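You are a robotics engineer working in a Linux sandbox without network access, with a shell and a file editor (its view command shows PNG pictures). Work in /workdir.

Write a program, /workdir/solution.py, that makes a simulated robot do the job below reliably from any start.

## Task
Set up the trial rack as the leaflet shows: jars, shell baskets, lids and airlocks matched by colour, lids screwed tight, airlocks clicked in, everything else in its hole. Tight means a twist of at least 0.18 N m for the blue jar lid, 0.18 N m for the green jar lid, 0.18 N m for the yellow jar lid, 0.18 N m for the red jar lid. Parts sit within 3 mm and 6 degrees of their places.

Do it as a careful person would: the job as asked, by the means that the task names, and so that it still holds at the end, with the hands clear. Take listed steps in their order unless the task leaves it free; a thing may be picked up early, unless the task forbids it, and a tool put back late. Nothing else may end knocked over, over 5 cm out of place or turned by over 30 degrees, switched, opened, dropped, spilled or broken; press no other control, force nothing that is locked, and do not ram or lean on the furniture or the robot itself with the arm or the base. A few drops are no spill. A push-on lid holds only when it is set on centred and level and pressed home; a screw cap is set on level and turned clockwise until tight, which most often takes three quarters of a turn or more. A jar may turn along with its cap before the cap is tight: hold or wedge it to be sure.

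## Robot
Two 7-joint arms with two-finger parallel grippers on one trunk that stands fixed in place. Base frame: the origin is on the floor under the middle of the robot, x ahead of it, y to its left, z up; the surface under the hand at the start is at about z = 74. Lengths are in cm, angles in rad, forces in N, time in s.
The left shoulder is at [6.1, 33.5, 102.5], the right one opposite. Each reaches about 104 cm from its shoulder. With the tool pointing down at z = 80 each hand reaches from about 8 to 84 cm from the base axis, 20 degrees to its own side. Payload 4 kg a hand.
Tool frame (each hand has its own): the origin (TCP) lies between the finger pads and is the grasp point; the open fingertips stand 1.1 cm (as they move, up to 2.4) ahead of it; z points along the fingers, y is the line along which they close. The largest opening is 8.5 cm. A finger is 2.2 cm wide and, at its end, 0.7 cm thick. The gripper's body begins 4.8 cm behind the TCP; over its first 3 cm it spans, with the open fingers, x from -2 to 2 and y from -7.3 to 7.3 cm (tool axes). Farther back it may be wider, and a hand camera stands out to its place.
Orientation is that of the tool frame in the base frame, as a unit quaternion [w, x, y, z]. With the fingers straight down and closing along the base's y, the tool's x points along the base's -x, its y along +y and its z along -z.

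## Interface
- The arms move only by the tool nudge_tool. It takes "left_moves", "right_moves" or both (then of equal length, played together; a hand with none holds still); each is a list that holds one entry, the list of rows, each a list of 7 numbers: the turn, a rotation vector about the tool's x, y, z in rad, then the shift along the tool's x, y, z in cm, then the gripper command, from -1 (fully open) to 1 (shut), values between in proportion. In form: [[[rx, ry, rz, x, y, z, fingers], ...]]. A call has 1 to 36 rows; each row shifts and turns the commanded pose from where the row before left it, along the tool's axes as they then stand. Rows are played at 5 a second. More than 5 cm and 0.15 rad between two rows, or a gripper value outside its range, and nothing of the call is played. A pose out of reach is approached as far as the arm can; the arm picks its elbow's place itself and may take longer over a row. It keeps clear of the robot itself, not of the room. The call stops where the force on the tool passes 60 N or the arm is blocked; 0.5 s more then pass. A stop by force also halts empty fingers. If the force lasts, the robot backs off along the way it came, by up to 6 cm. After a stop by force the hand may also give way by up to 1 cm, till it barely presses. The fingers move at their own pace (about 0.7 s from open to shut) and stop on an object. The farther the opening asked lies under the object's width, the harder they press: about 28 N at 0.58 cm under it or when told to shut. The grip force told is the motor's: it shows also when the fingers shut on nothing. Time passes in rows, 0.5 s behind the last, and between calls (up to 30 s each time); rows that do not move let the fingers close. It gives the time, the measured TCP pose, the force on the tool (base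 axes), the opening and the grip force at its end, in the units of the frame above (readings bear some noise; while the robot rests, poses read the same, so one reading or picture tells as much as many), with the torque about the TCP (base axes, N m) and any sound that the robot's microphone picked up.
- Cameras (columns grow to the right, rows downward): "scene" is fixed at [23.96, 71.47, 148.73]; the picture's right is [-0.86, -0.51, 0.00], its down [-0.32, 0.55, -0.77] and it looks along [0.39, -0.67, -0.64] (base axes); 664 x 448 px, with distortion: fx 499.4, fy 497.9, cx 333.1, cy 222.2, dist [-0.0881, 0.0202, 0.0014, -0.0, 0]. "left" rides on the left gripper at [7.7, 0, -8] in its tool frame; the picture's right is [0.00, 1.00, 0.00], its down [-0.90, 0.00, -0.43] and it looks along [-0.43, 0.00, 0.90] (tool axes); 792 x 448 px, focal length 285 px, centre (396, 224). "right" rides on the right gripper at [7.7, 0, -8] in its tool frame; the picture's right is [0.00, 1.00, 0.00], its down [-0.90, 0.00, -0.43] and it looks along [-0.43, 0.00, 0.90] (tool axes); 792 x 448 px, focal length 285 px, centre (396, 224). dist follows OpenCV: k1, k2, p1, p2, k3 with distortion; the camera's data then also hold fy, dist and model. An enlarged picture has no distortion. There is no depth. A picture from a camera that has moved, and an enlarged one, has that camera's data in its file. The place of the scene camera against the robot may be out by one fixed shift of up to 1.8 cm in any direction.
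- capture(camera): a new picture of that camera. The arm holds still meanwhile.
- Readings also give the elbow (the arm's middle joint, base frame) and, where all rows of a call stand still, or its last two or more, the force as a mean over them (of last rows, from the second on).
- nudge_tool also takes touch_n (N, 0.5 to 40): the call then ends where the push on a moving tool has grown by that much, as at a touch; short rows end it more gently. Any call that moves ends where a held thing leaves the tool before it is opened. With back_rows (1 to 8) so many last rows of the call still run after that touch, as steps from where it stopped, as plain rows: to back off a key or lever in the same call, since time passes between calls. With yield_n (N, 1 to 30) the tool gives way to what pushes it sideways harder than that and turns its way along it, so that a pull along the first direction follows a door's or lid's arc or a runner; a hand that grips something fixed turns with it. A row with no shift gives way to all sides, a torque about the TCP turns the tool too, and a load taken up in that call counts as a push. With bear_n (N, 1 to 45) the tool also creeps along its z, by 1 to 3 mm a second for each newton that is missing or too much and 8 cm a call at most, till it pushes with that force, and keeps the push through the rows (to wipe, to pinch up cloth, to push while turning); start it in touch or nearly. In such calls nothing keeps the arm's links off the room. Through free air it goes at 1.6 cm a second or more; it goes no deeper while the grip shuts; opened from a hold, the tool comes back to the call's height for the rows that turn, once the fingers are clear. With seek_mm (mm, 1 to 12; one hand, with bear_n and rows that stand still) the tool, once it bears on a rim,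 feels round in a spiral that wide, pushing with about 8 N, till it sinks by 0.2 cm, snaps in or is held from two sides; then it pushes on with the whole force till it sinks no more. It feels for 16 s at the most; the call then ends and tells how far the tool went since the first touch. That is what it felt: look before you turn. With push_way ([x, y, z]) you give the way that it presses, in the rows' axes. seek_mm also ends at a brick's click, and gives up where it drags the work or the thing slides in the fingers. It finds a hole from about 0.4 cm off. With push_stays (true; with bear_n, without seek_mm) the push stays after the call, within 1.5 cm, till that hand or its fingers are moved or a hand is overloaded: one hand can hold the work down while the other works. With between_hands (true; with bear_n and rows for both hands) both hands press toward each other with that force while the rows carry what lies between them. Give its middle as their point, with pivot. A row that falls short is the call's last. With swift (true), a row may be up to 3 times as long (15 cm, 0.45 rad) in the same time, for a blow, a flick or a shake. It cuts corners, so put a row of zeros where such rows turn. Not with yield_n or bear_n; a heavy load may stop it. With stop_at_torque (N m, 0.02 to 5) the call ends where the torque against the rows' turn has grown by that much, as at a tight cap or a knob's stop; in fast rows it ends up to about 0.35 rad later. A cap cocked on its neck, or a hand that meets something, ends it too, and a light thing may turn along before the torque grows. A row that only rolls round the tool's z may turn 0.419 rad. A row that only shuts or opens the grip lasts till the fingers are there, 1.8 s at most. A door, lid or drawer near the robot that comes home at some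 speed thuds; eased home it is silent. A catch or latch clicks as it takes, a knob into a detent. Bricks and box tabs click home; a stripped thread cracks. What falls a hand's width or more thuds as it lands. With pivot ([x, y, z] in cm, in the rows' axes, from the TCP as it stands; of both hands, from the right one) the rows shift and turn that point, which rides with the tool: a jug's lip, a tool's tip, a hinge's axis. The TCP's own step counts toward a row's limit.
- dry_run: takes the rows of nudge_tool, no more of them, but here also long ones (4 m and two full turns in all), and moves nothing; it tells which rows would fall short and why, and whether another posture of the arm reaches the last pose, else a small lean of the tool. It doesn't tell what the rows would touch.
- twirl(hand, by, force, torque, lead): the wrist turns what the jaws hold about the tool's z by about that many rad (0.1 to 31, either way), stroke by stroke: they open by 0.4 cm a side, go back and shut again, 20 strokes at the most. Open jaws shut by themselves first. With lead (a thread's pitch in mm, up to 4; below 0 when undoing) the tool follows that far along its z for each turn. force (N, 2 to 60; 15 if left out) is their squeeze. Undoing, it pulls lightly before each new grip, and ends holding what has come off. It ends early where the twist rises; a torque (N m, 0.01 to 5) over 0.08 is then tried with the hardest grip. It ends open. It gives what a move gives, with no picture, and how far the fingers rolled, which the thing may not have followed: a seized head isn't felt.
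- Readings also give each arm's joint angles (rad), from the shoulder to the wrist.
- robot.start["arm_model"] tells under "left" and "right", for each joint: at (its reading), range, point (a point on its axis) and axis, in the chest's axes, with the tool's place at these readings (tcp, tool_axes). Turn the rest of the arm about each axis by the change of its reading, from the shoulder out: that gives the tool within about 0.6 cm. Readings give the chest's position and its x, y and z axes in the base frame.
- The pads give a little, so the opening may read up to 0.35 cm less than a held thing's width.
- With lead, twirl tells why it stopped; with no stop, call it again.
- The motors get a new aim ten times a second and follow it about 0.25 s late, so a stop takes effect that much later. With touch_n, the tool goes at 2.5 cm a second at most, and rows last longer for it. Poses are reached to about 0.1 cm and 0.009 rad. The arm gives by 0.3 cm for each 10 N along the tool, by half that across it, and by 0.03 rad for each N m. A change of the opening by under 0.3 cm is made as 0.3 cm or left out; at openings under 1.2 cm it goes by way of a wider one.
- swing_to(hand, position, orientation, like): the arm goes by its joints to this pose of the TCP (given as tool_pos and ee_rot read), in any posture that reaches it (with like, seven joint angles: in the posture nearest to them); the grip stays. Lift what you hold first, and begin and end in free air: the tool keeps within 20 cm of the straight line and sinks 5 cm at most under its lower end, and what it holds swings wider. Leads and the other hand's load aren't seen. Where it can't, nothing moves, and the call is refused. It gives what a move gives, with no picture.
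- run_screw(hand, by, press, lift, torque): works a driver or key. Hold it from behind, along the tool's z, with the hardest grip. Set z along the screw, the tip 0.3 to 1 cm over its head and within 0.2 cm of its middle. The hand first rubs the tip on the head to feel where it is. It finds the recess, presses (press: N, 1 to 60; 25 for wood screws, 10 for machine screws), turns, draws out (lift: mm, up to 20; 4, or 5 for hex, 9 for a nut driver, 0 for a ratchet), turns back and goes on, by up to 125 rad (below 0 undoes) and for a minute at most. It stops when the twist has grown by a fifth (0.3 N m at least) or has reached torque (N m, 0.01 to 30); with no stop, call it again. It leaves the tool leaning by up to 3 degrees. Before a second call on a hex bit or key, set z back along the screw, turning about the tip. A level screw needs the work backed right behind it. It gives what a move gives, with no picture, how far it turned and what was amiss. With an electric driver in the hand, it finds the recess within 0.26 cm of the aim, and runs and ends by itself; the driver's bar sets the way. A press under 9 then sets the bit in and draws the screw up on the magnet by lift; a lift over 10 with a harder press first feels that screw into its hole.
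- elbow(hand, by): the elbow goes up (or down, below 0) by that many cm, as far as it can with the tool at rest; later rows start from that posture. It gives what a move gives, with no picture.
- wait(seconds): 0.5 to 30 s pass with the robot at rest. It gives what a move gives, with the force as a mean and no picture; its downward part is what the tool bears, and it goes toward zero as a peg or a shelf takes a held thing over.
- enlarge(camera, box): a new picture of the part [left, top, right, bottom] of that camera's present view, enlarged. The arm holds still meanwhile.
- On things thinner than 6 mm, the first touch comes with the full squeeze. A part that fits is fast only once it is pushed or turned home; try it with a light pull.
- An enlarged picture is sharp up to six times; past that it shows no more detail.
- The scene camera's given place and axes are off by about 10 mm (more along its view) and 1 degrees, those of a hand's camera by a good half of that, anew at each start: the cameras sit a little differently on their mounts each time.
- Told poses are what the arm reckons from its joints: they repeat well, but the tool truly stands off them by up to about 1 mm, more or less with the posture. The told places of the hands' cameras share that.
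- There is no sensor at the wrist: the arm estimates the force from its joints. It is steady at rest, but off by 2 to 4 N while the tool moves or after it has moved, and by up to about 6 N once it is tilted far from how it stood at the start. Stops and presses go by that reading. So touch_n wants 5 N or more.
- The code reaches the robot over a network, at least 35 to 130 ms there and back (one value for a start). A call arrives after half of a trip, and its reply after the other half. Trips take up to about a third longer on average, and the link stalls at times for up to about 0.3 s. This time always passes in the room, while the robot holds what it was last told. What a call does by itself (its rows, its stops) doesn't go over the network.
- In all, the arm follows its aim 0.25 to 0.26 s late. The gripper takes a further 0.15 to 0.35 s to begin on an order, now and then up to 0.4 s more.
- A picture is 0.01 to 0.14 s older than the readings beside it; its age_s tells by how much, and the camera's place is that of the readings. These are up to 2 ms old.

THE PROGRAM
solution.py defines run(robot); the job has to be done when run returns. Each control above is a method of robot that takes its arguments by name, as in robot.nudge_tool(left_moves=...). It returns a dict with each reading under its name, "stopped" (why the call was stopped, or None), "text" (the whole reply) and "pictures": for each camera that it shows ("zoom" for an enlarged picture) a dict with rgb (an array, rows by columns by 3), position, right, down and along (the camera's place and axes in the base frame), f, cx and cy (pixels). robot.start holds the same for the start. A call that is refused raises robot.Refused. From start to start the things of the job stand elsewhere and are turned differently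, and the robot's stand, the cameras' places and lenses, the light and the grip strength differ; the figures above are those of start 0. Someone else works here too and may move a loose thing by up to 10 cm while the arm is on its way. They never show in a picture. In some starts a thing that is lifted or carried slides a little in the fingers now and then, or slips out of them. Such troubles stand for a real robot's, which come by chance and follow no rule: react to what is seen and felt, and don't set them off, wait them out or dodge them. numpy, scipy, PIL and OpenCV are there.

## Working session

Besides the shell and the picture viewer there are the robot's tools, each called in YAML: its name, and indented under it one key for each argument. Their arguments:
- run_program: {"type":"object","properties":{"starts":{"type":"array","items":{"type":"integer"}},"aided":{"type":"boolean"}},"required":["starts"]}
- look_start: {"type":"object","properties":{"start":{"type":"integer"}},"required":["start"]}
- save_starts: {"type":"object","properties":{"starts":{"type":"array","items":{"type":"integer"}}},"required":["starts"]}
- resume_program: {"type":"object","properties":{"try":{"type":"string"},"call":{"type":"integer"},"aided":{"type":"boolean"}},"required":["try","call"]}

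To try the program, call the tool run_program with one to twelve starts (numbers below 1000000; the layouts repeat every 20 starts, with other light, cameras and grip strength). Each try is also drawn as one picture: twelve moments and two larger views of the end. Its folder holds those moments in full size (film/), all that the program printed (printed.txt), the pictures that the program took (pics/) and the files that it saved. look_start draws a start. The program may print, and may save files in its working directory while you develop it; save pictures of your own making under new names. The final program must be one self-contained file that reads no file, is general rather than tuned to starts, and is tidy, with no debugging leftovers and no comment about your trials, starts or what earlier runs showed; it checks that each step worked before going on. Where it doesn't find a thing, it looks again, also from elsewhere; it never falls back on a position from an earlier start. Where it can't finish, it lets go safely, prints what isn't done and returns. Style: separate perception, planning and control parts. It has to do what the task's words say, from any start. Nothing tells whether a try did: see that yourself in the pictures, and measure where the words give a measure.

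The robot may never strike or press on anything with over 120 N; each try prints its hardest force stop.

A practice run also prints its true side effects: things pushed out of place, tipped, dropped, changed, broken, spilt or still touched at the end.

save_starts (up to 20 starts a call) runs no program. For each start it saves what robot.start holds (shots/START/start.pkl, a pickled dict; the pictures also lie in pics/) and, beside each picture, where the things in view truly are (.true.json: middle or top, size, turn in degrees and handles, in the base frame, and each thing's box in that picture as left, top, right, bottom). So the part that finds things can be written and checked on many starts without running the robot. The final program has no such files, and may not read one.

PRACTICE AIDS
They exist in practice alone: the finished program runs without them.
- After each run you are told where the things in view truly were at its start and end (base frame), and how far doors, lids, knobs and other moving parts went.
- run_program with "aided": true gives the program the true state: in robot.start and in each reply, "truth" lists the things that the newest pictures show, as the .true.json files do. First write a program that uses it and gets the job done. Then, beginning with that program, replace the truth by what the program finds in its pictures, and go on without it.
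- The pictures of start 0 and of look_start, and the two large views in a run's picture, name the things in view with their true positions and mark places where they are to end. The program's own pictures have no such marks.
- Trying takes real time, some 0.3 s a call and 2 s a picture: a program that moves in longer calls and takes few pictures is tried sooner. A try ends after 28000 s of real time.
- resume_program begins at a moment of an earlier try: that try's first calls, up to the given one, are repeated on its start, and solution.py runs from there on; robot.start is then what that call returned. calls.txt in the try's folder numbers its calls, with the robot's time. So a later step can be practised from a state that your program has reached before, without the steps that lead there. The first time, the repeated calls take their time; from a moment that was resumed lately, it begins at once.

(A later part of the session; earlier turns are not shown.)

```bash
cd /workdir; cat src/60_control.py
```

```text
# ======================================================================================================
# Control
# ======================================================================================================

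class Mishap(Exception):
    """A step did not go as planned."""


class Body:
    """The arms and their cameras: turns tool poses into the robot's calls, and keeps the newest readings."""

    MAX_ROWS = 36
    PICTURE = np.array([792, 448])

    def __init__(self, robot):
        self.robot = robot
        self.arms = {hand: Kinematics(hand, robot.start) for hand in HANDS}
        self.tools, self.joints, self.openings = {}, {}, {}
        self.snaps, self.camera_offsets = 0, {hand: [] for hand in HANDS}
        self._note(robot.start)
        self.asked = dict(self.openings)

    def _note(self, reply):
        self.snaps += "snap" in reply["text"]
        for hand in HANDS:
            rot = Rotation.from_quat(np.roll(reply[f"{hand}_ee_rot"], -1)).as_matrix()
            self.tools[hand] = pose(reply[f"{hand}_tool_pos"], rot)
            self.joints[hand], self.openings[hand] = np.array(reply[f"{hand}_joint angles"]), reply[f"{hand}_opening"]
        return reply

    def play(self, hand, path, opening=None, **manner):
        """Takes the tool through poses, one a row, unless the call is stopped. Gives the last reply."""
        self.asked[hand] = self.asked[hand] if opening is None else opening
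        steps = inverse(np.concatenate([[self.tools[hand]], path[:-1]])) @ path
        fingers = np.clip(1 - 2 * self.asked[hand] / Gripper.MAX_OPENING, -1, 1)
        rows = np.c_[rotvec_of(steps[:, :3, :3]), steps[:, :3, 3], np.full(len(steps), fingers)]
        for batch in np.array_split(rows, 1 + (len(rows) - 1) // self.MAX_ROWS):
            reply = self._note(self.robot.nudge_tool(**{f"{hand}_moves": [batch.tolist()]}, **manner))
            if reply["stopped"]:
                break
        return reply

    def travel(self, hand, path, opening=None, **manner):
        """Follows a path that should be free."""
        reply = self.play(hand, path, opening, **manner)
        if reply["stopped"] or np.linalg.norm((self.tools[hand] - path[-1])[:3, 3]) > 1.0:
            raise Mishap(f"the {hand} hand did not get through ({reply['stopped'] or 'it fell short'})")

    def line_to(self, hand, end, step=3.5):
        return line(self.tools[hand], end, step)

    def rise(self, hand, by):
        return self.play(hand, self.line_to(hand, shifted(self.tools[hand], by * Z), 2.0))

    def stay(self, hand, opening=None, rows=1, **manner):
        return self.play(hand, np.tile(self.tools[hand], (rows, 1, 1)), opening, **manner)

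    def swing(self, hand, end):
        """Takes the arm by its joints to a pose, in its preferred posture."""
        quaternion = np.roll(Rotation.from_matrix(end[:3, :3]).as_quat(), 1)
        try:
            self._note(self.robot.swing_to(hand=hand, position=end[:3, 3].tolist(), orientation=quaternion.tolist(),
                                           like=self.arms[hand].solve(end)[0][0].tolist()))
        except self.robot.Refused:
            self.play(hand, self.line_to(hand, end))

    def twirl(self, hand, by, torque):
        return self._note(self.robot.twirl(hand=hand, by=by, force=15, torque=torque, lead=float(np.copysign(10 * THREAD_PITCH, by))))

    def _picture(self, hand, target):
        if target is None:
            return self.robot.capture(camera=hand)["pictures"][hand]
        local = apply(inverse(self.tools[hand] @ Gripper.CAMERA), [target])[0]
        half = self.PICTURE / 2 / np.clip(local[2] / Gripper.FOCAL / 0.045, 1.2, 5)
        centre = np.clip(local[:2] / local[2] * Gripper.FOCAL + self.PICTURE / 2, half, self.PICTURE - half)
        box = np.r_[centre - half, centre + half].round().astype(int).tolist()
        return self.robot.enlarge(camera=hand, box=box)["pictures"]["zoom"]

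    def shoot(self, hand, target=None):
        """All that a hand's camera sees, or what is around a point, enlarged. The camera's pose is told with less
        noise than the tool's, so the tool's is taken from it, by their usual offset."""
        picture = self._picture(hand, target)
        told = pose(picture["position"], Rotation.from_matrix(np.transpose([picture[way] for way in ("right", "down", "along")])).as_matrix())
        self.camera_offsets[hand].append(twist_between(Gripper.CAMERA, inverse(self.tools[hand]) @ told, 0 * X))
        self.tools[hand] = told @ inverse(moved(Gripper.CAMERA, np.median(self.camera_offsets[hand], axis=0), 0 * X))
        return Shot(hand, picture, told, self.tools[hand], self._hulls(hand))

    def _hulls(self, hand):
        """Sets of points around those parts of the robot that a hand's camera may see."""
        other = other_hand(hand)
        blocks = [apply(self.tools[each], Gripper.fingers(self.openings[each]).reshape(-1, 8, 3)) for each in HANDS]
        housing = Gripper.body().reshape(-1, 8, 3)
        blocks += [apply(self.tools[hand], housing[:1]), apply(self.tools[other], housing)]
        elbow, wrist = self.arms[other].forward(self.joints[other][None])[1][0, [3, 5]]
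        blocks.append(np.linspace(elbow, wrist, 6)[:, None] + np.array(list(itertools.product((-4.5, 4.5), repeat=3))))
        return np.concatenate(blocks)

    def holds_something(self, hand):
        return self.asked[hand] == 0 and self.openings[hand] > 0.2


class Lookout:
    """Takes the cameras round the table, and keeps the scene up to date."""

    # Places of the left tool (x, y, yaw and pitch in degrees); the right one takes their mirror images.
    FIRST_LOOKS = ((47, 20, 10, 10), (58, 10, 10, 15), (36, 30, 20, 0))                    # in the base frame
    ROUNDS = (((-12, 18, 5, 0), (-1, 19, 10, 15), (-3, 40, 25, 5), (-18, 38, 60, -10), (-4, 28, 100, -25), (0, 20, 175, -10)),
              ((-20, 6, 20, 0), (-24, 28, 80, -5), (-12, 54, 70, 0), (4, 50, 40, 5), (8, 36, 150, -5), (2, 4, 90, 0)))

    def __init__(self, scene, body, planner):
        self.scene, self.body, self.planner = scene, body, planner
        self.balances, self.mounts = {}, {hand: np.eye(4) for hand in HANDS}

    def park(self, hand):
        """Takes an empty hand out of the way, and its arm into the preferred posture."""
        found = self.planner.route(hand, PARKS[hand], max(self.body.asked[hand], IDLE_OPENING))
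        if found:
            self.body.play(hand, found[0], IDLE_OPENING)
        if np.abs(self.body.joints[hand] - self.body.arms[hand].solve(PARKS[hand])[0][0]).max() > 0.45:
            self.body.rise(hand, max(PARKS[hand][2, 3] + 2 - self.body.tools[hand][2, 3], 0))
            self.body.swing(hand, PARKS[hand])

    def view(self, hand, target=None):
        return View(self.body.shoot(hand, target), self.balances[hand], self.mounts[hand])

    def _tour(self, hand, origin, stations, balance=False):
        """Views from stations about a point; the first two may set the camera's colour balance."""
        shots = []
        for x, y, yaw, pitch in stations:
            rot = tool_rot(SIDE[hand] * np.radians(yaw)) @ turn(-np.radians(pitch) * Y)
            station = self.planner.within_reach(hand, pose(origin * [1, 1, 0] + [x, SIDE[hand] * y, 101], rot))
            found = self.planner.route(hand, station, IDLE_OPENING)
            if found:
                self.body.play(hand, found[0], IDLE_OPENING)
            shots.append(self.body.shoot(hand))
        self.park(hand)
        if balance:
            self.balances[hand] = wood_balance([shot.picture["rgb"] for shot in shots[:2]])
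        return [View(shot, self.balances[hand], self.mounts[hand]) for shot in shots]

    def _round(self, stations, balance=False):
        return [view for hand in HANDS for view in self._tour(hand, self.scene.rack.pose[:3, 3], stations, balance)]

    def find_rack(self):
        """Finds the rack, and by it how the cameras sit. Gives the views that were taken of it."""
        scene, views = self.scene, []
        for station in self.FIRST_LOOKS:
            views += [view for hand in HANDS for view in self._tour(hand, np.zeros(3), [station], balance=not views)]
            rough = find_rack(scene.rack, views, scene.rng)
            if rough is not None:
                scene.set_rack(rough)
                near_views = self._round(self.ROUNDS[0], balance=True)
                place, mounts, sightings = calibrate(scene.rack, near_views, scene.rng)
                if sightings >= 2:
                    self.mounts = mounts
                    scene.set_rack(place)
                    return near_views
        return None

    def survey(self, views=None):
        """Checks what is known and searches for the rest; looks from other places too if something is still missing."""
        views = views or self._round(self.ROUNDS[0])
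        self.scene.update(views)
        if not self.scene.is_complete():
            self.scene.update(views + self._round(self.ROUNDS[1]))

    def post(self, hand, target, beside):
        """Sends an idle hand to watch a point in line with the other hand's pads. Tells whether it got there."""
        across = beside[:3, 1] * np.copysign(1, beside[1, 1] * SIDE[hand] - 0.3 * beside[0, 1])
        path = self.planner.route_to_view(hand, target, unit(across - 0.3 * X), 0.7)
        if path is None:
            return False
        try:
            self.body.travel(hand, path)
        except Mishap:
            self.park(hand)
            return False
        return True

    def close_views(self, hand, target, watched, blockers):
        """The working hand's view and, if the other hand watches, its enlarged view; both set right by the rack."""
        views = [self.view(hand)] + ([self.view(other_hand(hand), target)] if watched else [])
        return [anchored(view, self.scene.rack, blockers) for view in views]


class Handler:
    """Takes up parts and sets them down, one hand at a time."""

    TOUCH, FIRM = 6.0, 14.0
    TAPS = ((0.15, 0), (-0.15, 0), (0.08, 0.18), (-0.08, -0.18), (-0.08, 0.18), (0.08, -0.18), (0.3, 0), (-0.3, 0))

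    def __init__(self, scene, body, planner, lookout):
        self.scene, self.body, self.planner, self.lookout = scene, body, planner, lookout
        self.hand, self.load, self.watched = HANDS[0], None, False

    # ---- taking up

    def _last_look(self, part):
        """Fits a part to a close view. Gives those of it and its loose neighbours that are not where they were."""
        scene, view, axis = self.scene, self.lookout.view(self.hand), part.pose[:3, 2]
        lost = scene.revise([view], [other for other in scene.located() if other is not part and not scene.is_engaged(other)
                                     and np.linalg.norm(other.middle - part.middle) < 18])
        doubt = spread(0.3, 0.002, 0.03, 0.06) if axis[2] > 0.999 else spread(0.3, 0.03, 0.1, 0.06)
        stayed = scene.refit(part, [view], doubt) and angle_between(axis, part.pose[:3, 2]) < 0.4
        return lost + [part] * (not stayed)

    def _reach(self, part, pick):
        """Brings the open fingers round a part. Where the last look has raised doubts before, and a survey has
        then found the part in the same place, that survey counts."""
        body, hand, surveyed = self.body, pick.hand, {each: each.pose for each in self.scene.parts}
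        self.hand, is_confirmed = hand, bool(self.planner.failed_picks(part))
        found = self.planner.route(hand, self.planner.lookout(part, pick), pick.opening)
        if not found:
            raise Mishap(f"there is no way to the {part.name}")
        body.travel(hand, found[0], pick.opening)
        for lost in self._last_look(part):
            if not is_confirmed:
                raise Mishap(f"the {lost.name} is not where it was")
            lost.pose = surveyed[lost]
        body.travel(hand, body.line_to(hand, pick.hover(part)))
        if body.play(hand, body.line_to(hand, part.pose @ pick.grasp, 0.48), touch_n=self.TOUCH + 2)["stopped"]:
            part.lose()
            raise Mishap(f"the fingers met something on their way to the {part.name}")

    def take(self, part, pick):
        self._reach(part, pick)
        self.body.stay(self.hand, 0)
        if abs(self.body.openings[self.hand] - pick.grip.width + 0.1) > 0.35:
            self.body.stay(self.hand, pick.opening)
            part.lose()
            raise Mishap(f"the fingers did not get hold of the {part.name}")
        self.load, part.pose = Load(part, inverse(pick.grasp), pick.grip), None
        self.scene.handled.add(part)
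        self.scene.fastened.discard(part)

    # ---- setting down

    def _carry(self, path, **manner):
        self.body.travel(self.hand, path, **manner)
        self._check_hold()

    def _check_hold(self):
        if not self.body.holds_something(self.hand):
            raise Mishap(f"the {self.load.part.name} slipped out of the fingers")

    def _bring(self, berth):
        """Carries the load over a berth; where it has to fit in there, the other hand comes to watch."""
        self.dismiss_watcher()
        path = self.planner.route_to_berth(self.hand, self.load, berth)
        if path is None:
            raise Mishap(f"there is no way to set the {self.load.part.name} down")
        self._carry(path)
        if berth.lead_in:
            tool = self.body.tools[self.hand]
            self.watched = self.lookout.post(other_hand(self.hand), self.load.at(tool).pose[:3, 3], tool)

    def _measure(self):
        """Looks how the load sits in the fingers, and gives it at its true pose."""
        self._check_hold()
        held, solids = self.load.at(self.body.tools[self.hand]), self.scene.solids()
        own, *others = self.lookout.close_views(self.hand, held.pose[:3, 3], self.watched, solids + [held])
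        place, support = fit_held(self.load.at(own.tool), own.tool, [own.variant(own.all_labels), *others], solids, self.scene.rng)
        if support > 0.5:
            self.load.pose = inverse(own.tool) @ place
        return self.load.at(own.tool)

    def _line_up(self, berth):
        """Sets the load exactly over its berth, and gives the tool's pose that will seat it."""
        for _ in range(5):
            goal = berth.correction(self._measure()) @ self.body.tools[self.hand]
            over = shifted(goal, (berth.lead_in + HOVER) * Z)
            error = twist_between(self.body.tools[self.hand], over, 0 * X)
            size = max(np.linalg.norm(error[:2]), abs(error[2]) / 2, 8 * np.linalg.norm(error[3:]))
            if size > 1.5:
                self._bring(berth)
                continue
            self._carry(self.body.line_to(self.hand, over))
            if size < 0.35:
                return goal
        raise Mishap(f"the {self.load.part.name} could not be lined up")

    def _touch(self, goal):
        """Goes down till the load meets something; gives how far the tool then is over its goal."""
        self.body.play(self.hand, self.body.line_to(self.hand, shifted(goal, -1.5 * Z), 0.3), touch_n=self.TOUCH)
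        self._check_hold()
        return self.body.tools[self.hand][2, 3] - goal[2, 3]

    def _bear(self, goal, force, **manner):
        """Presses straight down and eases off again; gives how far the tool then is over its goal."""
        down = (self.body.tools[self.hand][:3, :3].T @ -Z).tolist()
        self.body.stay(self.hand, rows=6, bear_n=force, push_way=down, **manner)
        self.body.stay(self.hand, rows=4, bear_n=self.TOUCH - 1, push_way=down)
        self._check_hold()
        return self.body.tools[self.hand][2, 3] - goal[2, 3]

    def _click_in(self, goal, force):
        snaps = self.body.snaps
        for extra in (0, 5):
            if self.body.snaps == snaps:
                self._bear(goal, force + extra)

    def _tap_round(self, goal, berth, gap):
        """Touches down here and there about the goal, till the load sinks in. Gives the gap that is left."""
        for offset in self.TAPS:
            if gap < berth.lead_in / 2:
                break
            aim, height = shifted(goal, berth.pose[:3, :2] @ offset), max(gap, berth.lead_in) + 0.4
            self.body.rise(self.hand, height - gap)
            self._carry(self.body.line_to(self.hand, shifted(aim, height * Z)))
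            gap = self._touch(aim)
        return gap

    def _insert(self, goal, berth, attempt):
        """Lowers the load and pushes it home; tells whether it went in. On a rim it taps or feels round, by turns."""
        snaps, gap = self.body.snaps, self._touch(goal)
        if attempt > 0 and berth.lead_in / 2 < gap < berth.lead_in + 0.6:
            gap = self._tap_round(goal, berth, gap) if attempt % 2 else self._bear(goal, self.FIRM, seek_mm=3)
        went_in = -0.7 < gap < berth.lead_in / 2
        if went_in and berth.push and self.body.snaps == snaps:
            self._click_in(goal, berth.push)
        elif went_in and gap > 0.2:
            self._bear(goal, self.FIRM)
        if berth.push and self.body.snaps > snaps:
            self.scene.fastened.add(self.load.part)
            return True
        return went_in

    def _let_go(self, berth):
        """Opens the fingers, lifts them off and looks whether the part has stayed."""
        part, grip = self.load.part, self.load.grip
        part.pose, self.load = self.load.at(self.body.tools[self.hand]).pose, None
        self.body.stay(self.hand, grip.width + 2 * RELEASE_GAP)
        part.pose = berth.correction(part) @ part.pose
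        self._leave(part)

    def _leave(self, part):
        top = apply(part.pose, part.model.skin)[:, 2].max()
        self.body.rise(self.hand, top + 5.0 - self.body.tools[self.hand][2, 3])
        views = self.lookout.close_views(self.hand, part.middle, self.watched, self.scene.solids())
        if not self.scene.refit(part, views, spread(0.2, 0.03, 0.3, 0.05)):
            raise Mishap(f"the {part.name} did not stay where it was put")

    def place(self, berth):
        self._bring(berth)
        for attempt in range(6):
            goal = self._line_up(berth)
            if self._insert(goal, berth, attempt) if berth.lead_in else self._touch(goal) < 1.0:
                return self._let_go(berth)
            self._carry(self.body.line_to(self.hand, shifted(goal, (berth.lead_in + HOVER) * Z), 1.5))
        raise Mishap(f"the {self.load.part.name} did not go in")

    def press_home(self, part, pick):
        """Grips a part that is in line with its seat but not home, and pushes it down."""
        berth, snaps = self.planner.berth(part), self.body.snaps
        gap = self.scene.height_over_seat(part)
        self.take(part, pick)
        goal = shifted(self.body.tools[self.hand], -gap * Z)
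        if berth.push:
            self._click_in(goal, berth.push)
        else:
            self._bear(goal, self.FIRM)
        if self.body.snaps > snaps:
            self.scene.fastened.add(part)
        self._let_go(berth)

    # ---- screwing

    def _twirl(self):
        """Lets the wrist turn the lid, till the twist rises twice running."""
        stops = 0
        for _ in range(5):
            stops = stops + 1 if "torque asked for" in self.body.twirl(self.hand, 12, LID_TORQUE)["text"] else 0
            if stops == 2:
                return True
        return False

    def _stroke(self, lid, screwing):
        """Turns the lid stroke by stroke with a leaning tool, till the twist rises, and does so at once in the next stroke."""
        body, hand, stopped = self.body, self.hand, False
        for _ in range(14):
            frames = lid.pose @ screwing.stroke
            frames = shifted(frames, -np.outer(np.arange(len(frames)), Z) * THREAD_PITCH / len(AZIMUTHS))
            body.stay(hand, 0)
            path = np.concatenate([line(a, b, roll=0.05) for a, b in zip(frames, frames[1:])])
            stopped, stopped_before = body.play(hand, path, stop_at_torque=LID_TORQUE)["stopped"], stopped
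            body.stay(hand, screwing.pick.opening)
            reached = np.argmin(np.linalg.norm(frames[:, :3, 0] - body.tools[hand][:3, 0], axis=1))
            lid.pose = shifted(lid.pose, (frames[reached] - frames[0])[2, 3] * Z)
            if stopped and stopped_before and reached <= 1:
                return True
            back = lid.pose @ screwing.stroke[reached::-1]
            body.travel(hand, np.concatenate([line(a, b) for a, b in zip([body.tools[hand], *back], back)]))
        return False

    def screw_down(self, lid, screwing):
        """Turns a lid till it is tight; that counts only at the end of its thread."""
        self._reach(lid, screwing.pick)
        start = self.body.tools[self.hand][2, 3]
        lid_pose = lid.pose
        tight = self._twirl() if screwing.upright else self._stroke(lid, screwing)
        lid.pose = shifted(lid_pose, (self.body.tools[self.hand][2, 3] - start) * Z)
        self.body.stay(self.hand, screwing.pick.opening)
        self._leave(lid)
        if tight and self.scene.height_over_seat(lid) < LID_TIGHT_SEAT - LID.seat + 0.2:
            self.scene.fastened.add(lid)

    # ---- leaving off

    def dismiss_watcher(self):
        if self.watched:
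            self.watched = False
            self.lookout.park(other_hand(self.hand))

    def withdraw(self):
        self.dismiss_watcher()
        self.lookout.park(self.hand)

    def recover(self):
        """After a mishap: sets down what is still held, frees the fingers and withdraws."""
        body, hand = self.body, self.hand
        if self.load:
            body.stay(hand, rows=4)
            held = self.load.at(body.tools[hand])
            self.load.part.last_pose = held.pose
            for rest in self.planner.resting_places(held, held.middle):
                if self.load and body.holds_something(hand):
                    with contextlib.suppress(Mishap):
                        self.place(rest)
        if self.load and body.holds_something(hand):
            self.dismiss_watcher()
            body.play(hand, body.line_to(hand, shifted(body.tools[hand], -25 * Z), 0.5), touch_n=self.TOUCH)
            body.stay(hand, body.openings[hand] + 2 * RELEASE_GAP)
        self.load = None
        body.rise(hand, max(98 - body.tools[hand][2, 3], 0))
        for each in (other_hand(hand), hand):
            self.lookout.park(each)
        self.watched = False
```

```bash
cd /workdir; cat src/70_job.py src/40_kinematics.py
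```

```text
# ======================================================================================================
# The job
# ======================================================================================================

class Job:
    """Works through the leaflet's steps. What is to be done next always follows from the scene as it was last seen."""

    MAX_ATTEMPTS = 7

    def __init__(self, robot):
        self.scene, self.body = Scene(np.random.default_rng(0)), Body(robot)
        self.planner = Planner(self.scene, self.body)
        self.lookout = Lookout(self.scene, self.body, self.planner)
        self.handler = Handler(self.scene, self.body, self.planner, self.lookout)
        self.attempts = Counter()

    def undone(self):
        return [part for part in self.scene.parts if not self.scene.is_done(part)]

    def due(self):
        """The parts of the first step that can still be worked on."""
        undone = self.undone()
        open_parts = [part for part in undone if self.attempts[part] < self.MAX_ATTEMPTS and self.scene.below(part) not in undone]
        return next(filter(None, ([part for part in open_parts if part.kind in step] for step in STEPS)), [])

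    @contextlib.contextmanager
    def _trying(self, part, pick):
        """Lets the planner know if a pick ends in a mishap."""
        before = part.at(part.pose)
        try:
            yield
        except Mishap:
            self.planner.setbacks.append((before, pick))
            raise

    def _tighten(self, lid):
        self.attempts[lid] += 1
        screwing = next(self.planner.screwings(lid), None)
        if screwing:
            with self._trying(lid, screwing.pick):
                self.handler.screw_down(lid, screwing)

    def _press(self, part):
        self.attempts[part] += 1
        move = self.planner.best_move(part, self.planner.berth(part))
        if move:
            with self._trying(part, move.pick):
                self.handler.press_home(part, move.pick)

    def _transfer(self, parts):
        move = self.planner.next_move(parts)
        self.attempts.update([move.part] if move and move.part in parts else parts)
        if not move:
            raise Mishap(f"there is no way to take up the {parts[0].name}")
        with self._trying(move.part, move.pick):
            self.handler.take(move.part, move.pick)
            self.handler.place(move.berth)

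    def advance(self, parts):
        """Does one piece of work on one of the parts."""
        engaged = next(filter(self.scene.is_engaged, parts), None)
        located = [part for part in parts if part.pose is not None]
        if engaged and engaged.kind is LID and self.scene.is_seated(engaged):
            self._tighten(engaged)
        elif engaged:
            self._press(engaged)
        elif located:
            self._transfer(located)
        else:
            self.attempts.update(3 * parts)
            raise Mishap(f"the {parts[0].name} is not to be seen")
        self.handler.withdraw()

    def work(self):
        for hand in HANDS:
            self.lookout.park(hand)
        views = self.lookout.find_rack()
        if not views:
            print("The rack was not found.")
            return
        self.lookout.survey(views)
        while self.due():
            try:
                self.advance(self.due())
                if not self.due():
                    self.lookout.survey()
            except Mishap as mishap:
                print(f"Looking again: {mishap}.")
                self.handler.recover()
                self.lookout.survey()


def run(robot):
    job = Job(robot)
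    try:
        job.work()
    except robot.Refused as refusal:
        print(f"Stopping, since a call was refused: {refusal}")
        job.handler.recover()
    undone = [part.name for part in job.undone()]
    print("Not done: " + ", ".join(undone) + "." if undone else "The trial rack is set up.")

# ======================================================================================================
# Kinematics
# ======================================================================================================

class Kinematics:
    """One arm's joints, for stacks of postures at a time."""

    ELBOW_OUT = -0.6                                         # third joint of the preferred posture
    USABLE = np.array([[-2.7, 2.7], [-2.0, 2.0], [-2.7, 2.7], [0.2, 2.4], [-2.6, 2.6], [-1.95, 1.95], [-2.85, 2.85]])
    GIRTH = np.repeat([8.5, 12.0], 5)                        # room that the points of the skeleton need

    def __init__(self, hand, start):
        model = start["arm_model"][hand]
        chest = pose(start["chest position"], np.array(start["chest axes"]).T)
        self.side = SIDE[hand]
        self.at = np.array(model["at"])
        self.points = apply(chest, model["point"])
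        self.axes = unit(np.array(model["axis"]) @ chest[:3, :3].T)
        self.tool = chest @ pose(model["tcp"], Rotation.from_matrix(np.array(model["tool_axes"]).T).as_matrix())
        self.shoulder = self.points[1]
        self.screws = np.zeros((7, 4, 4))
        self.screws[:, :3, :3] = np.cross(np.eye(3), self.axes[:, None])
        self.screws[:, :3, 3] = np.cross(self.points, self.axes)

    def forward(self, joints):
        """Tool poses, and a point and the direction of each joint's axis."""
        angles = (joints - self.at)[..., None, None]
        frames = np.eye(4) + np.sin(angles) * self.screws + (1 - np.cos(angles)) * (self.screws @ self.screws)
        for k in range(1, 7):
            frames[:, k] = frames[:, k - 1] @ frames[:, k]
        rots = frames[..., :3, :3]
        return (frames[:, -1] @ self.tool, (rots @ self.points[..., None])[..., 0] + frames[..., :3, 3],
                (rots @ self.axes[..., None])[..., 0])

    def skeleton(self, joints):
        """Points along the forearm, and along the hand from the TCP back."""
        tools, points, _ = self.forward(joints)
        return np.hstack([np.linspace(points[:, 3], points[:, 5], 5, axis=1), apply(tools, np.outer(np.arange(5), -7.5 * Z))])

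    def solve(self, goals):
        """Preferred postures for tool poses, and how far each keeps from the joints' usable ends (< 0: no)."""
        goals = goals.reshape(-1, 4, 4)
        joints = np.tile([0.0, 0.7, self.ELBOW_OUT, 1.1, 0.35, 1.4, 0.0], (len(goals), 1))
        offset = goals[:, :3, 3] - 31 * goals[:, :3, 2] - self.shoulder
        joints[:, 0] = -self.side * np.arctan2(offset[:, 1], offset[:, 0]) - 0.3
        tools, _, axes = self.forward(joints)
        wanted = (turn(swing(goals[:, :3, 2], tools[:, :3, 2])) @ goals[:, :3, :1])[..., 0]
        joints[:, 6] = np.arctan2(np.sum(np.cross(tools[:, :3, 0], wanted) * axes[:, 6], 1),
                                  np.sum(tools[:, :3, 0] * wanted, 1))
        free = [0, 1, 3, 4, 5, 6]
        for _ in range(16):
            tools, points, axes = self.forward(joints)
            error = np.hstack([(goals[:, :3, 3] - tools[:, :3, 3]) / 30,
                               rotvec_of(goals[:, :3, :3] @ tools[:, :3, :3].transpose(0, 2, 1))])
            jac = np.concatenate([np.cross(axes, tools[:, None, :3, 3] - points) / 30, axes], 2)[:, free]
            step = np.linalg.solve(jac @ jac.transpose(0, 2, 1) + 1e-3 * np.eye(6), jac @ error[..., None])[..., 0]
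            joints[:, free] += step / np.maximum(1, np.abs(step).max(1, keepdims=True) / 0.5)
            joints[:, 3] = np.maximum(joints[:, 3], 0.08)
        joints = wrap(joints)
        margin = np.minimum(joints - self.USABLE[:, 0], self.USABLE[:, 1] - joints).min(1)
        return joints, np.where(np.linalg.norm(error, axis=1) < 0.005, margin, -1.0)

    def follow(self, joints, path):
        """The postures that the arm takes along a path of tool poses, or None where it would leave its usable range."""
        postures = []
        for goal in path:
            for _ in range(12):
                tools, points, axes = (part[0] for part in self.forward(joints[None]))
                error = np.r_[(goal[:3, 3] - tools[:3, 3]) / 30, rotvec_of(goal[:3, :3] @ tools[:3, :3].T)]
                if np.linalg.norm(error) < 0.002:
                    break
                jac = np.hstack([np.cross(axes, tools[:3, 3] - points) / 30, axes])
                step = jac @ np.linalg.solve(jac.T @ jac + 1e-5 * np.eye(6), error)
                joints = joints + step / max(1, np.abs(step).max() / 0.15)
            else:
                return None
            if np.any(joints < self.USABLE[:, 0] - 0.08) or np.any(joints > self.USABLE[:, 1] + 0.08):
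                return None
            postures.append(joints)
        return np.array(postures)
```

```bash
cd /workdir; sed -n 1,345p src/30_perception.py
```

```text
# ======================================================================================================
# Perception
# ======================================================================================================

def label_pixels(rgb, balance):
    """Sorts the pixels by their colour; balance holds the camera's gains for red, green and blue."""
    red, green, blue = cv2.split(cv2.GaussianBlur(rgb, (0, 0), 0.6) * balance + 4)
    warm, cool = np.log(red / green), np.log(blue / green)
    light = np.maximum(np.maximum(red, green), blue)
    tests = (
        (BLACK, (light < 20) | ((light < 48) & (np.hypot(warm - 0.05, cool + 0.08) < 0.27))),
        (BLUE, (cool - warm > 0.15) & (cool > 0.08)),
        (GREEN, warm < -0.1 - 0.25 * np.maximum(cool + 0.35, 0)),
        (PINK, (warm > 0.3) & (cool > 0.02)),
        (RED, (warm > 0.95) & (cool > -0.62)),
        (ROSY, (warm + 0.7 * cool > 0.44) & (cool > -0.5)),
        (ORANGE, (warm > 0.76) & (cool < -0.6)),
        (YELLOW, (warm < 0.4) & (cool < -0.45 - 1.3 * np.maximum(warm, 0.1))),
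        (AMBER, cool < -0.2 - 1.6 * np.maximum(warm, 0.4)),
        (WHITE, (warm < 0.2) & (cool > -0.36) & (blue > 138)),
        (PALE, (warm < 0.2) & (cool > -0.36)),
    )
    return np.select([test for _, test in tests], [label for label, _ in tests], WOOD).astype(np.uint8)


def wood_balance(pictures):
    """Gains that give the wood, which fills most of these pictures, its usual colour."""
    pixels = np.concatenate([rgb[:250:3, ::3].reshape(-1, 3) for rgb in pictures])
    return (np.array([140, 96, 57]) / np.median(pixels, axis=0)).astype(np.float32)


def likelihood_table():
    """How much a pixel's label speaks for (above zero) or against a face of each paint."""
    table = np.full((ANY + 1, HIDDEN + 1), -0.4, np.float32)
    table[:, WOOD] = -1
    for label in range(BLUE, HIDDEN):
        table[label, label] = 1
    for paint, label, value in ((RED, ROSY, 0.8), (PINK, ROSY, 0.6), (RED, ORANGE, 0.2), (ORANGE, RED, 0.3),
                                (BLUE, BLACK, 0.2), (GREEN, BLACK, 0), (RED, BLACK, 0), (YELLOW, AMBER, 0.5), (AMBER, YELLOW, 0.3), (AMBER, WOOD, -0.25), (ORANGE, WOOD, -0.5),
                                (PALE, WOOD, -0.5), (PALE, WHITE, 1), (WHITE, PALE, 0), (BLACK, PALE, 0.2)):
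        table[paint, label] = value
    for paint, wood, pale in ((CREAM, 0.02, 0.1), (MESH, -0.15, 0.4), (GLASS, -0.15, 0.25), (PLAIN, 0.3, 0.3)):
        table[paint] = -0.5 if paint == PLAIN else -0.05
        table[paint, WOOD], table[paint, [PALE, WHITE]] = wood, pale
    table[CREAM, WHITE] = 0.3
    table[NOT_WHITE] = 0
    table[NOT_WHITE, [PALE, WHITE]] = -0.4, -1
    table[ANY] = table[:, HIDDEN] = 0
    return table


LIKELIHOOD = likelihood_table()


@dataclass
class Shot:
    """A picture of a hand's camera, with that camera's told pose, the tool's, and sets of points around the robot's parts."""
    hand: str
    picture: dict
    told: np.ndarray
    tool: np.ndarray
    hulls: np.ndarray


class View:
    """A shot with its pixels sorted by colour, and its camera's true pose."""

    def __init__(self, shot, balance, mount):
        self.hand, self.told, self.tool, self.hulls = shot.hand, shot.told, shot.tool, shot.hulls
        self.focal, self.centre = shot.picture["f"], np.array([shot.picture["cx"], shot.picture["cy"]]) - 0.5
        self.rgb = np.ascontiguousarray(shot.picture["rgb"], np.uint8)
        self.all_labels = label_pixels(self.rgb.astype(np.float32), balance)
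        self.all_labels[[0, -1]] = self.all_labels[:, [0, -1]] = HIDDEN
        self.set_mount(mount)

    def set_mount(self, mount):
        """Takes over how the camera truly sits against its told place, and blanks out the robot."""
        self.camera, self.labels = self.told @ mount, self.all_labels.copy()
        for hull in self.hulls:
            self.blank(hull, 5)

    def blank(self, points, margin, only=None):
        """Hides the pixels within the outline of some points, or just those with certain labels."""
        local = (points - self.eye) @ self.camera[:3, :3]
        if local[:, 2].max() < 2:
            return
        outline = cv2.convexHull(self.pixels(np.maximum(local, [-np.inf, -np.inf, 0.4])).round().astype(np.int32))
        mask = cv2.polylines(cv2.fillConvexPoly(np.zeros_like(self.labels), outline, 1), [outline], True, 1, 2 * margin) > 0
        self.labels[mask if only is None else mask & np.isin(self.labels, only)] = HIDDEN

    def blank_wide_patches(self, labels, area):
        """Hides the patches of these labels that are larger than this area, if they lie at the rack's height."""
        count, patches = cv2.connectedComponents(np.isin(self.all_labels, labels).astype(np.uint8))
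        rows, columns = np.nonzero(patches)
        rays = np.c_[(np.c_[columns, rows] - self.centre) / self.focal, np.ones(len(rows))]
        depths = (self.eye[2] - Rack.TOP) / np.maximum(-rays @ self.camera[2, :3], 0.3)
        areas = np.bincount(patches[rows, columns], (depths / self.focal) ** 2 / np.linalg.norm(rays, axis=1), count)
        self.labels[(areas > area)[patches]] = HIDDEN

    def variant(self, labels=None, frame=np.eye(4)):
        """A copy with other labels, or carried along by a frame."""
        other = copy.copy(self)
        other.labels = (self.labels if labels is None else labels).copy()
        other.camera, other.tool = frame @ self.camera, frame @ self.tool
        return other

    @property
    def eye(self):
        return self.camera[:3, 3]

    def project(self, points):
        return self.pixels((points - self.eye) @ self.camera[:3, :3])

    def pixels(self, local):
        return local[..., :2] * (self.focal / np.maximum(local[..., 2:], 0.01)) + self.centre

    def index(self, pixels):
        return tuple(np.clip(pixels[..., 1 - k] + 0.5, 0, size - 1).astype(np.intp) for k, size in enumerate(self.labels.shape))

    def label_at(self, pixels):
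        return self.labels[self.index(pixels)]

    def shows(self, points):
        return self.label_at(self.project(points)) != HIDDEN


@dataclass(eq=False)
class Thing:
    """Something with a model, a label for its OWN paint, and a pose once it is found."""
    name: str
    model: object
    own: int = ANY
    kind: Kind = None
    colour: str = None
    pose: np.ndarray = None
    last_pose: np.ndarray = None

    def lose(self):
        self.last_pose, self.pose = self.pose, None

    def paints(self, paints):
        return np.where(paints == OWN, self.own, paints)

    @property
    def middle(self):
        return apply(self.pose, [self.model.middle])[0]

    def at(self, place):
        return replace(self, pose=place)

    def reversed(self):
        return self.at(self.pose @ pose(2 * self.kind.reversed_about * Z, turn(np.pi * X)))


def colour_scores(thing, poses, views):
    """How well the pictures' colours bear out each of a stack of poses: an area, summed over the views."""
    model, total = thing.model, np.zeros(len(poses))
    table, patches = LIKELIHOOD[thing.paints(model.patch_paints)], model.patches.astype(np.float32)
    for view in views:
        local = (inverse(view.camera) @ poses).astype(np.float32)
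        pixels = view.pixels(patches @ np.swapaxes(local[:, :3, :3], 1, 2) + local[:, None, :3, 3])
        shown = np.maximum(unit(inverse(local)[:, :3, 3] - model.middle) @ model.patch_normals.T, 0)
        total += np.sum(shown * table[np.arange(len(patches)), view.label_at(pixels)], 1)
    return total


@dataclass
class Evidence:
    """What edges tell about a twist of a thing: normal equations, and how many of the edges fit."""
    matrix: np.ndarray
    vector: np.ndarray
    fitting: float = 0
    expected: float = 0

    def __add__(self, other):
        return Evidence(*(a + b for a, b in zip(vars(self).values(), vars(other).values())))

    def blurred(self, spread):
        """The same, allowing for an unknown twist of this size that is common to all of the edges."""
        damping = np.linalg.inv(np.eye(6) + self.matrix * np.square(spread))
        return Evidence(damping @ self.matrix, damping @ self.vector, self.fitting, self.expected)

    @property
    def support(self):
        return self.fitting / (self.expected + 4)


def in_sight(points, eye, blockers):
    seen, ways = np.ones(len(points), bool), unit(points - eye)
    for other in blockers:
        near = seen & (np.linalg.norm(np.cross(other.middle - eye, ways), axis=1) < other.model.radius)
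        if near.any():
            back = inverse(other.pose)
            seen[near] = ~other.model.hides(apply(back, points[near]), apply(back, [eye])[0], 0.12)
    return seen


def visible_edges(thing, view, blockers, glass=False):
    edges = thing.model.edges(apply(inverse(thing.pose), [view.eye])[0])
    rot = thing.pose[:3, :3]
    edges = Edges(apply(thing.pose, edges.points), edges.along @ rot.T, edges.inward @ rot.T, thing.paints(edges.paints))
    edges = edges.only(view.shows(edges.points) & (glass | (edges.paints != GLASS)))
    return edges.only(in_sight(edges.points, view.eye, blockers))


def colour_share(thing, views, blockers):
    """How much of what the views should show of a thing's own colour they do show."""
    shape, matches = thing.model, [np.ones(2)]
    for view in views:
        eye = apply(inverse(thing.pose), [view.eye])[0]
        facing = (shape.patch_paints == OWN) & (np.sum(unit(shape.patch_normals) * unit(eye - shape.patches), 1) > 0.2)
        points = apply(thing.pose, shape.patches[facing & ~shape.hides(shape.patches, eye, -0.09)])
        labels = view.label_at(view.project(points))[in_sight(points, view.eye, blockers)]
        matches.append(LIKELIHOOD[thing.own, labels[labels != HIDDEN]] >= 0)
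    return np.concatenate(matches).mean()


def picture_normals(edges, view):
    """The ways across the edges in a picture, away from their painted side."""
    along, inward = (view.project(edges.points + 0.01 * unit(way)) - view.project(edges.points) for way in (edges.along, edges.inward))
    normals = unit(along[:, ::-1] * [1, -1])
    return normals * np.where(np.sum(normals * inward, 1) > 0, -1, 1)[:, None]


def outline_scorer(thing, views, blockers):
    """A function that tells how well the steps in the pictures bear out each of a stack of poses near the thing's own."""
    outlines = [(view, visible_edges(thing, view, blockers)) for view in views]

    def scores(poses):
        total = np.zeros(len(poses))
        for view, edges in outlines:
            at, across = view.project(apply(poses @ inverse(thing.pose), edges.points)), 2 * picture_normals(edges, view)
            inner, outer = view.index(at - across), view.index(at + across)
            step = np.linalg.norm(view.rgb[inner].astype(np.float32) - view.rgb[outer], axis=-1)
            match = [LIKELIHOOD[edges.paints, view.labels[side]].clip(-0.5, 0.5) for side in (inner, outer)]
            merit = (np.sqrt(step / 12) * (0.3 + match[0] - match[1])).clip(0, 1)
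            hidden = (view.labels[inner] == HIDDEN) | (view.labels[outer] == HIDDEN)
            total += (np.where(hidden, 0.3, merit).sum(1) + 4) / (len(edges.points) + 8)
        return total
    return scores


def trace_edges(edges, view, reach):
    """Looks across each edge for the step that the picture shows there.

    Gives the edges' normals in the picture, the offsets along them in pixels (nan: none found), and which edges
    could not be found even at their true place, since they lie against the same colour or against something hidden.
    """
    at, normals = view.project(edges.points), picture_normals(edges, view)
    steps = np.arange(-reach - 3, reach + 3.1, 0.5)
    grid = (at[:, None] + steps[:, None] * normals[:, None]).astype(np.float32)
    side = (0.7 * normals[:, None, ::-1] * [1, -1]).astype(np.float32)
    colours = sum(cv2.remap(view.rgb, grid + k * side, None, cv2.INTER_CUBIC).astype(np.float32) for k in (-1, 0, 1)) / 3
    slope = np.linalg.norm(ndimage.gaussian_filter1d(colours, 1.2, axis=1, order=1), axis=2)
    exact = np.linalg.norm(ndimage.gaussian_filter1d(colours.clip(1) ** 2.2, 1.2, axis=1, order=1), axis=2)
    labels = view.label_at(grid)
    match = LIKELIHOOD[edges.paints[:, None], labels].clip(-0.5, 0.5)
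    drop = ndimage.correlate1d(match, np.r_[np.ones(5), np.zeros(1), -np.ones(5)] / 5, axis=1)
    clear = ndimage.maximum_filter1d(labels, 9, axis=1) != HIDDEN
    peak = (exact >= np.roll(exact, 1, 1)) & (exact > np.roll(exact, -1, 1)) & (np.abs(steps) <= reach)
    merit = np.sqrt(slope) * (0.3 + drop) * (peak & clear & (slope > 1.5)) * np.exp(-(steps / reach) ** 2)
    rows, best = np.arange(len(at)), merit.argmax(1)
    before, top, after = (exact[rows, np.clip(best + k, 0, len(steps) - 1)] for k in (-1, 0, 1))
    offsets = steps[best] + 0.25 * (after - before) / np.maximum(2 * top - before - after, 1e-6)
    offsets[merit[rows, best] < 0.1] = np.nan
    return normals, offsets, np.minimum(merit[rows, best], 1.5) / 1.5, clear[:, len(steps) // 2]


def edge_evidence(thing, view, blockers, reach):
    edges = visible_edges(thing, view, blockers)
    if len(edges.points) == 0:
        return Evidence(np.zeros((6, 6)), np.zeros(6))
    normals, offsets, trust, clear = trace_edges(edges, view, reach)
    found = np.isfinite(offsets)
    local = (edges.points[found] - view.eye) @ view.camera[:3, :3]
    pull = np.c_[normals[found], -np.sum(normals[found] * local[:, :2], 1) / local[:, 2]] * view.focal / local[:, 2:]
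    pull = pull @ view.camera[:3, :3].T
    jacobian = np.c_[pull, np.cross(edges.points[found] - thing.middle, pull)]
    weights = trust[found] / (1 + (offsets[found] / (0.25 * reach)) ** 2) / 0.6 ** 2
    fitting = np.abs(offsets) < 1.3
    return Evidence(jacobian.T * weights @ jacobian, jacobian.T * weights @ offsets[found],
                    fitting.sum(), (fitting | clear).sum())


def spread(shift, tilt, lift=None, yaw=None):
    return np.array([shift, shift, shift if lift is None else lift, tilt, tilt, tilt if yaw is None else yaw])


POSTURE_ERROR = spread(0.04, 0.0015)       # by which the camera stands off its reckoned place, anew in each posture


def fit_edges(thing, views, blockers, doubt, reaches=(5, 3, 2, 2)):
    """The pose that lays a thing's edges on those of the pictures, within the doubt of its present pose."""
    place, weight = thing.pose, np.diag(1 / doubt ** 2) if doubt.ndim == 1 else np.linalg.inv(doubt)
    for reach in reaches:
        total = Evidence(weight, weight @ twist_between(place, thing.pose, thing.model.middle))
        for view in views:
            total += edge_evidence(thing.at(place), view, blockers, reach).blurred(POSTURE_ERROR)
        place = moved(place, np.linalg.solve(total.matrix, total.vector), thing.model.middle)
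    return place, total


def climb(scorer, poses, about, scatter, rounds, rng, settle=None, count=120):
    """Improves a stack of poses by trying ever closer neighbours of the best ones; gives the best and its score."""
    for k in range(rounds + 1):
        poses = settle(poses) if settle else poses
        scores = scorer(poses)
        order = np.argsort(-scores)[:8]
        best = poses[order]
        twists = rng.normal(size=(count, 6)) * scatter * 0.7 ** k * rng.uniform(0.2, 1, (count, 1))
        poses = np.concatenate([best, moved(best[rng.integers(len(best), size=count)], twists, about)])
    return best[0], scores[order[0]]


def climb_colours(thing, poses, views, *manner):
    return climb(lambda tries: colour_scores(thing, tries, views), poses, thing.model.middle, *manner)


def find_rack(rack, views, rng):
    """Searches the whole table for the rack's row of labels."""
    grid = np.array(list(itertools.product(np.arange(35, 86, 1.2), np.arange(-36, 37, 2.0), np.arange(-0.6, 0.61, 0.1))))
    poses = pose(np.c_[grid[:, :2], np.full(len(grid), Rack.TOP)], turn(grid[:, 2:] * Z))
    scores = np.concatenate([colour_scores(rack, part, views) for part in np.array_split(poses, 20)])
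    place, score = climb_colours(rack, poses[np.argsort(-scores)[:8]], views, spread(0.8, 0, 0, 0.05), 5, rng)
    return place if score > 14 else None


def sight_rack(rack, view, rng, roughly):
    """The rack's pose as one view alone shows it, and the evidence for it."""
    if roughly:
        rack = rack.at(climb_colours(rack, rack.pose[None], [view], spread(1.0, 0, 0.5, 0.02), 6, rng)[0])
    doubt, reaches = (spread(0.6, 0.015), (6, 4, 3, 2, 2)) if roughly else (spread(0.2, 0.005), (3, 2, 2))
    place, _ = fit_edges(rack, [view], [], doubt, reaches)
    return place, edge_evidence(rack.at(place), view, [], 2).blurred(POSTURE_ERROR)


def anchored(view, rack, blockers):
    """The view, set right by the rack's edges in it; this takes out most of the error of the arm's posture."""
    place, evidence = fit_edges(rack, [view], [other for other in blockers if other.kind], spread(0.15, 0.002), (6, 4, 3, 2))
    return view.variant(frame=rack.pose @ inverse(place)) if evidence.support > 0.6 else view


def calibrate(rack, views, rng):
    """Fits the rack's pose, and the way that each camera sits on its mount, to the rack's edges in many views."""
```

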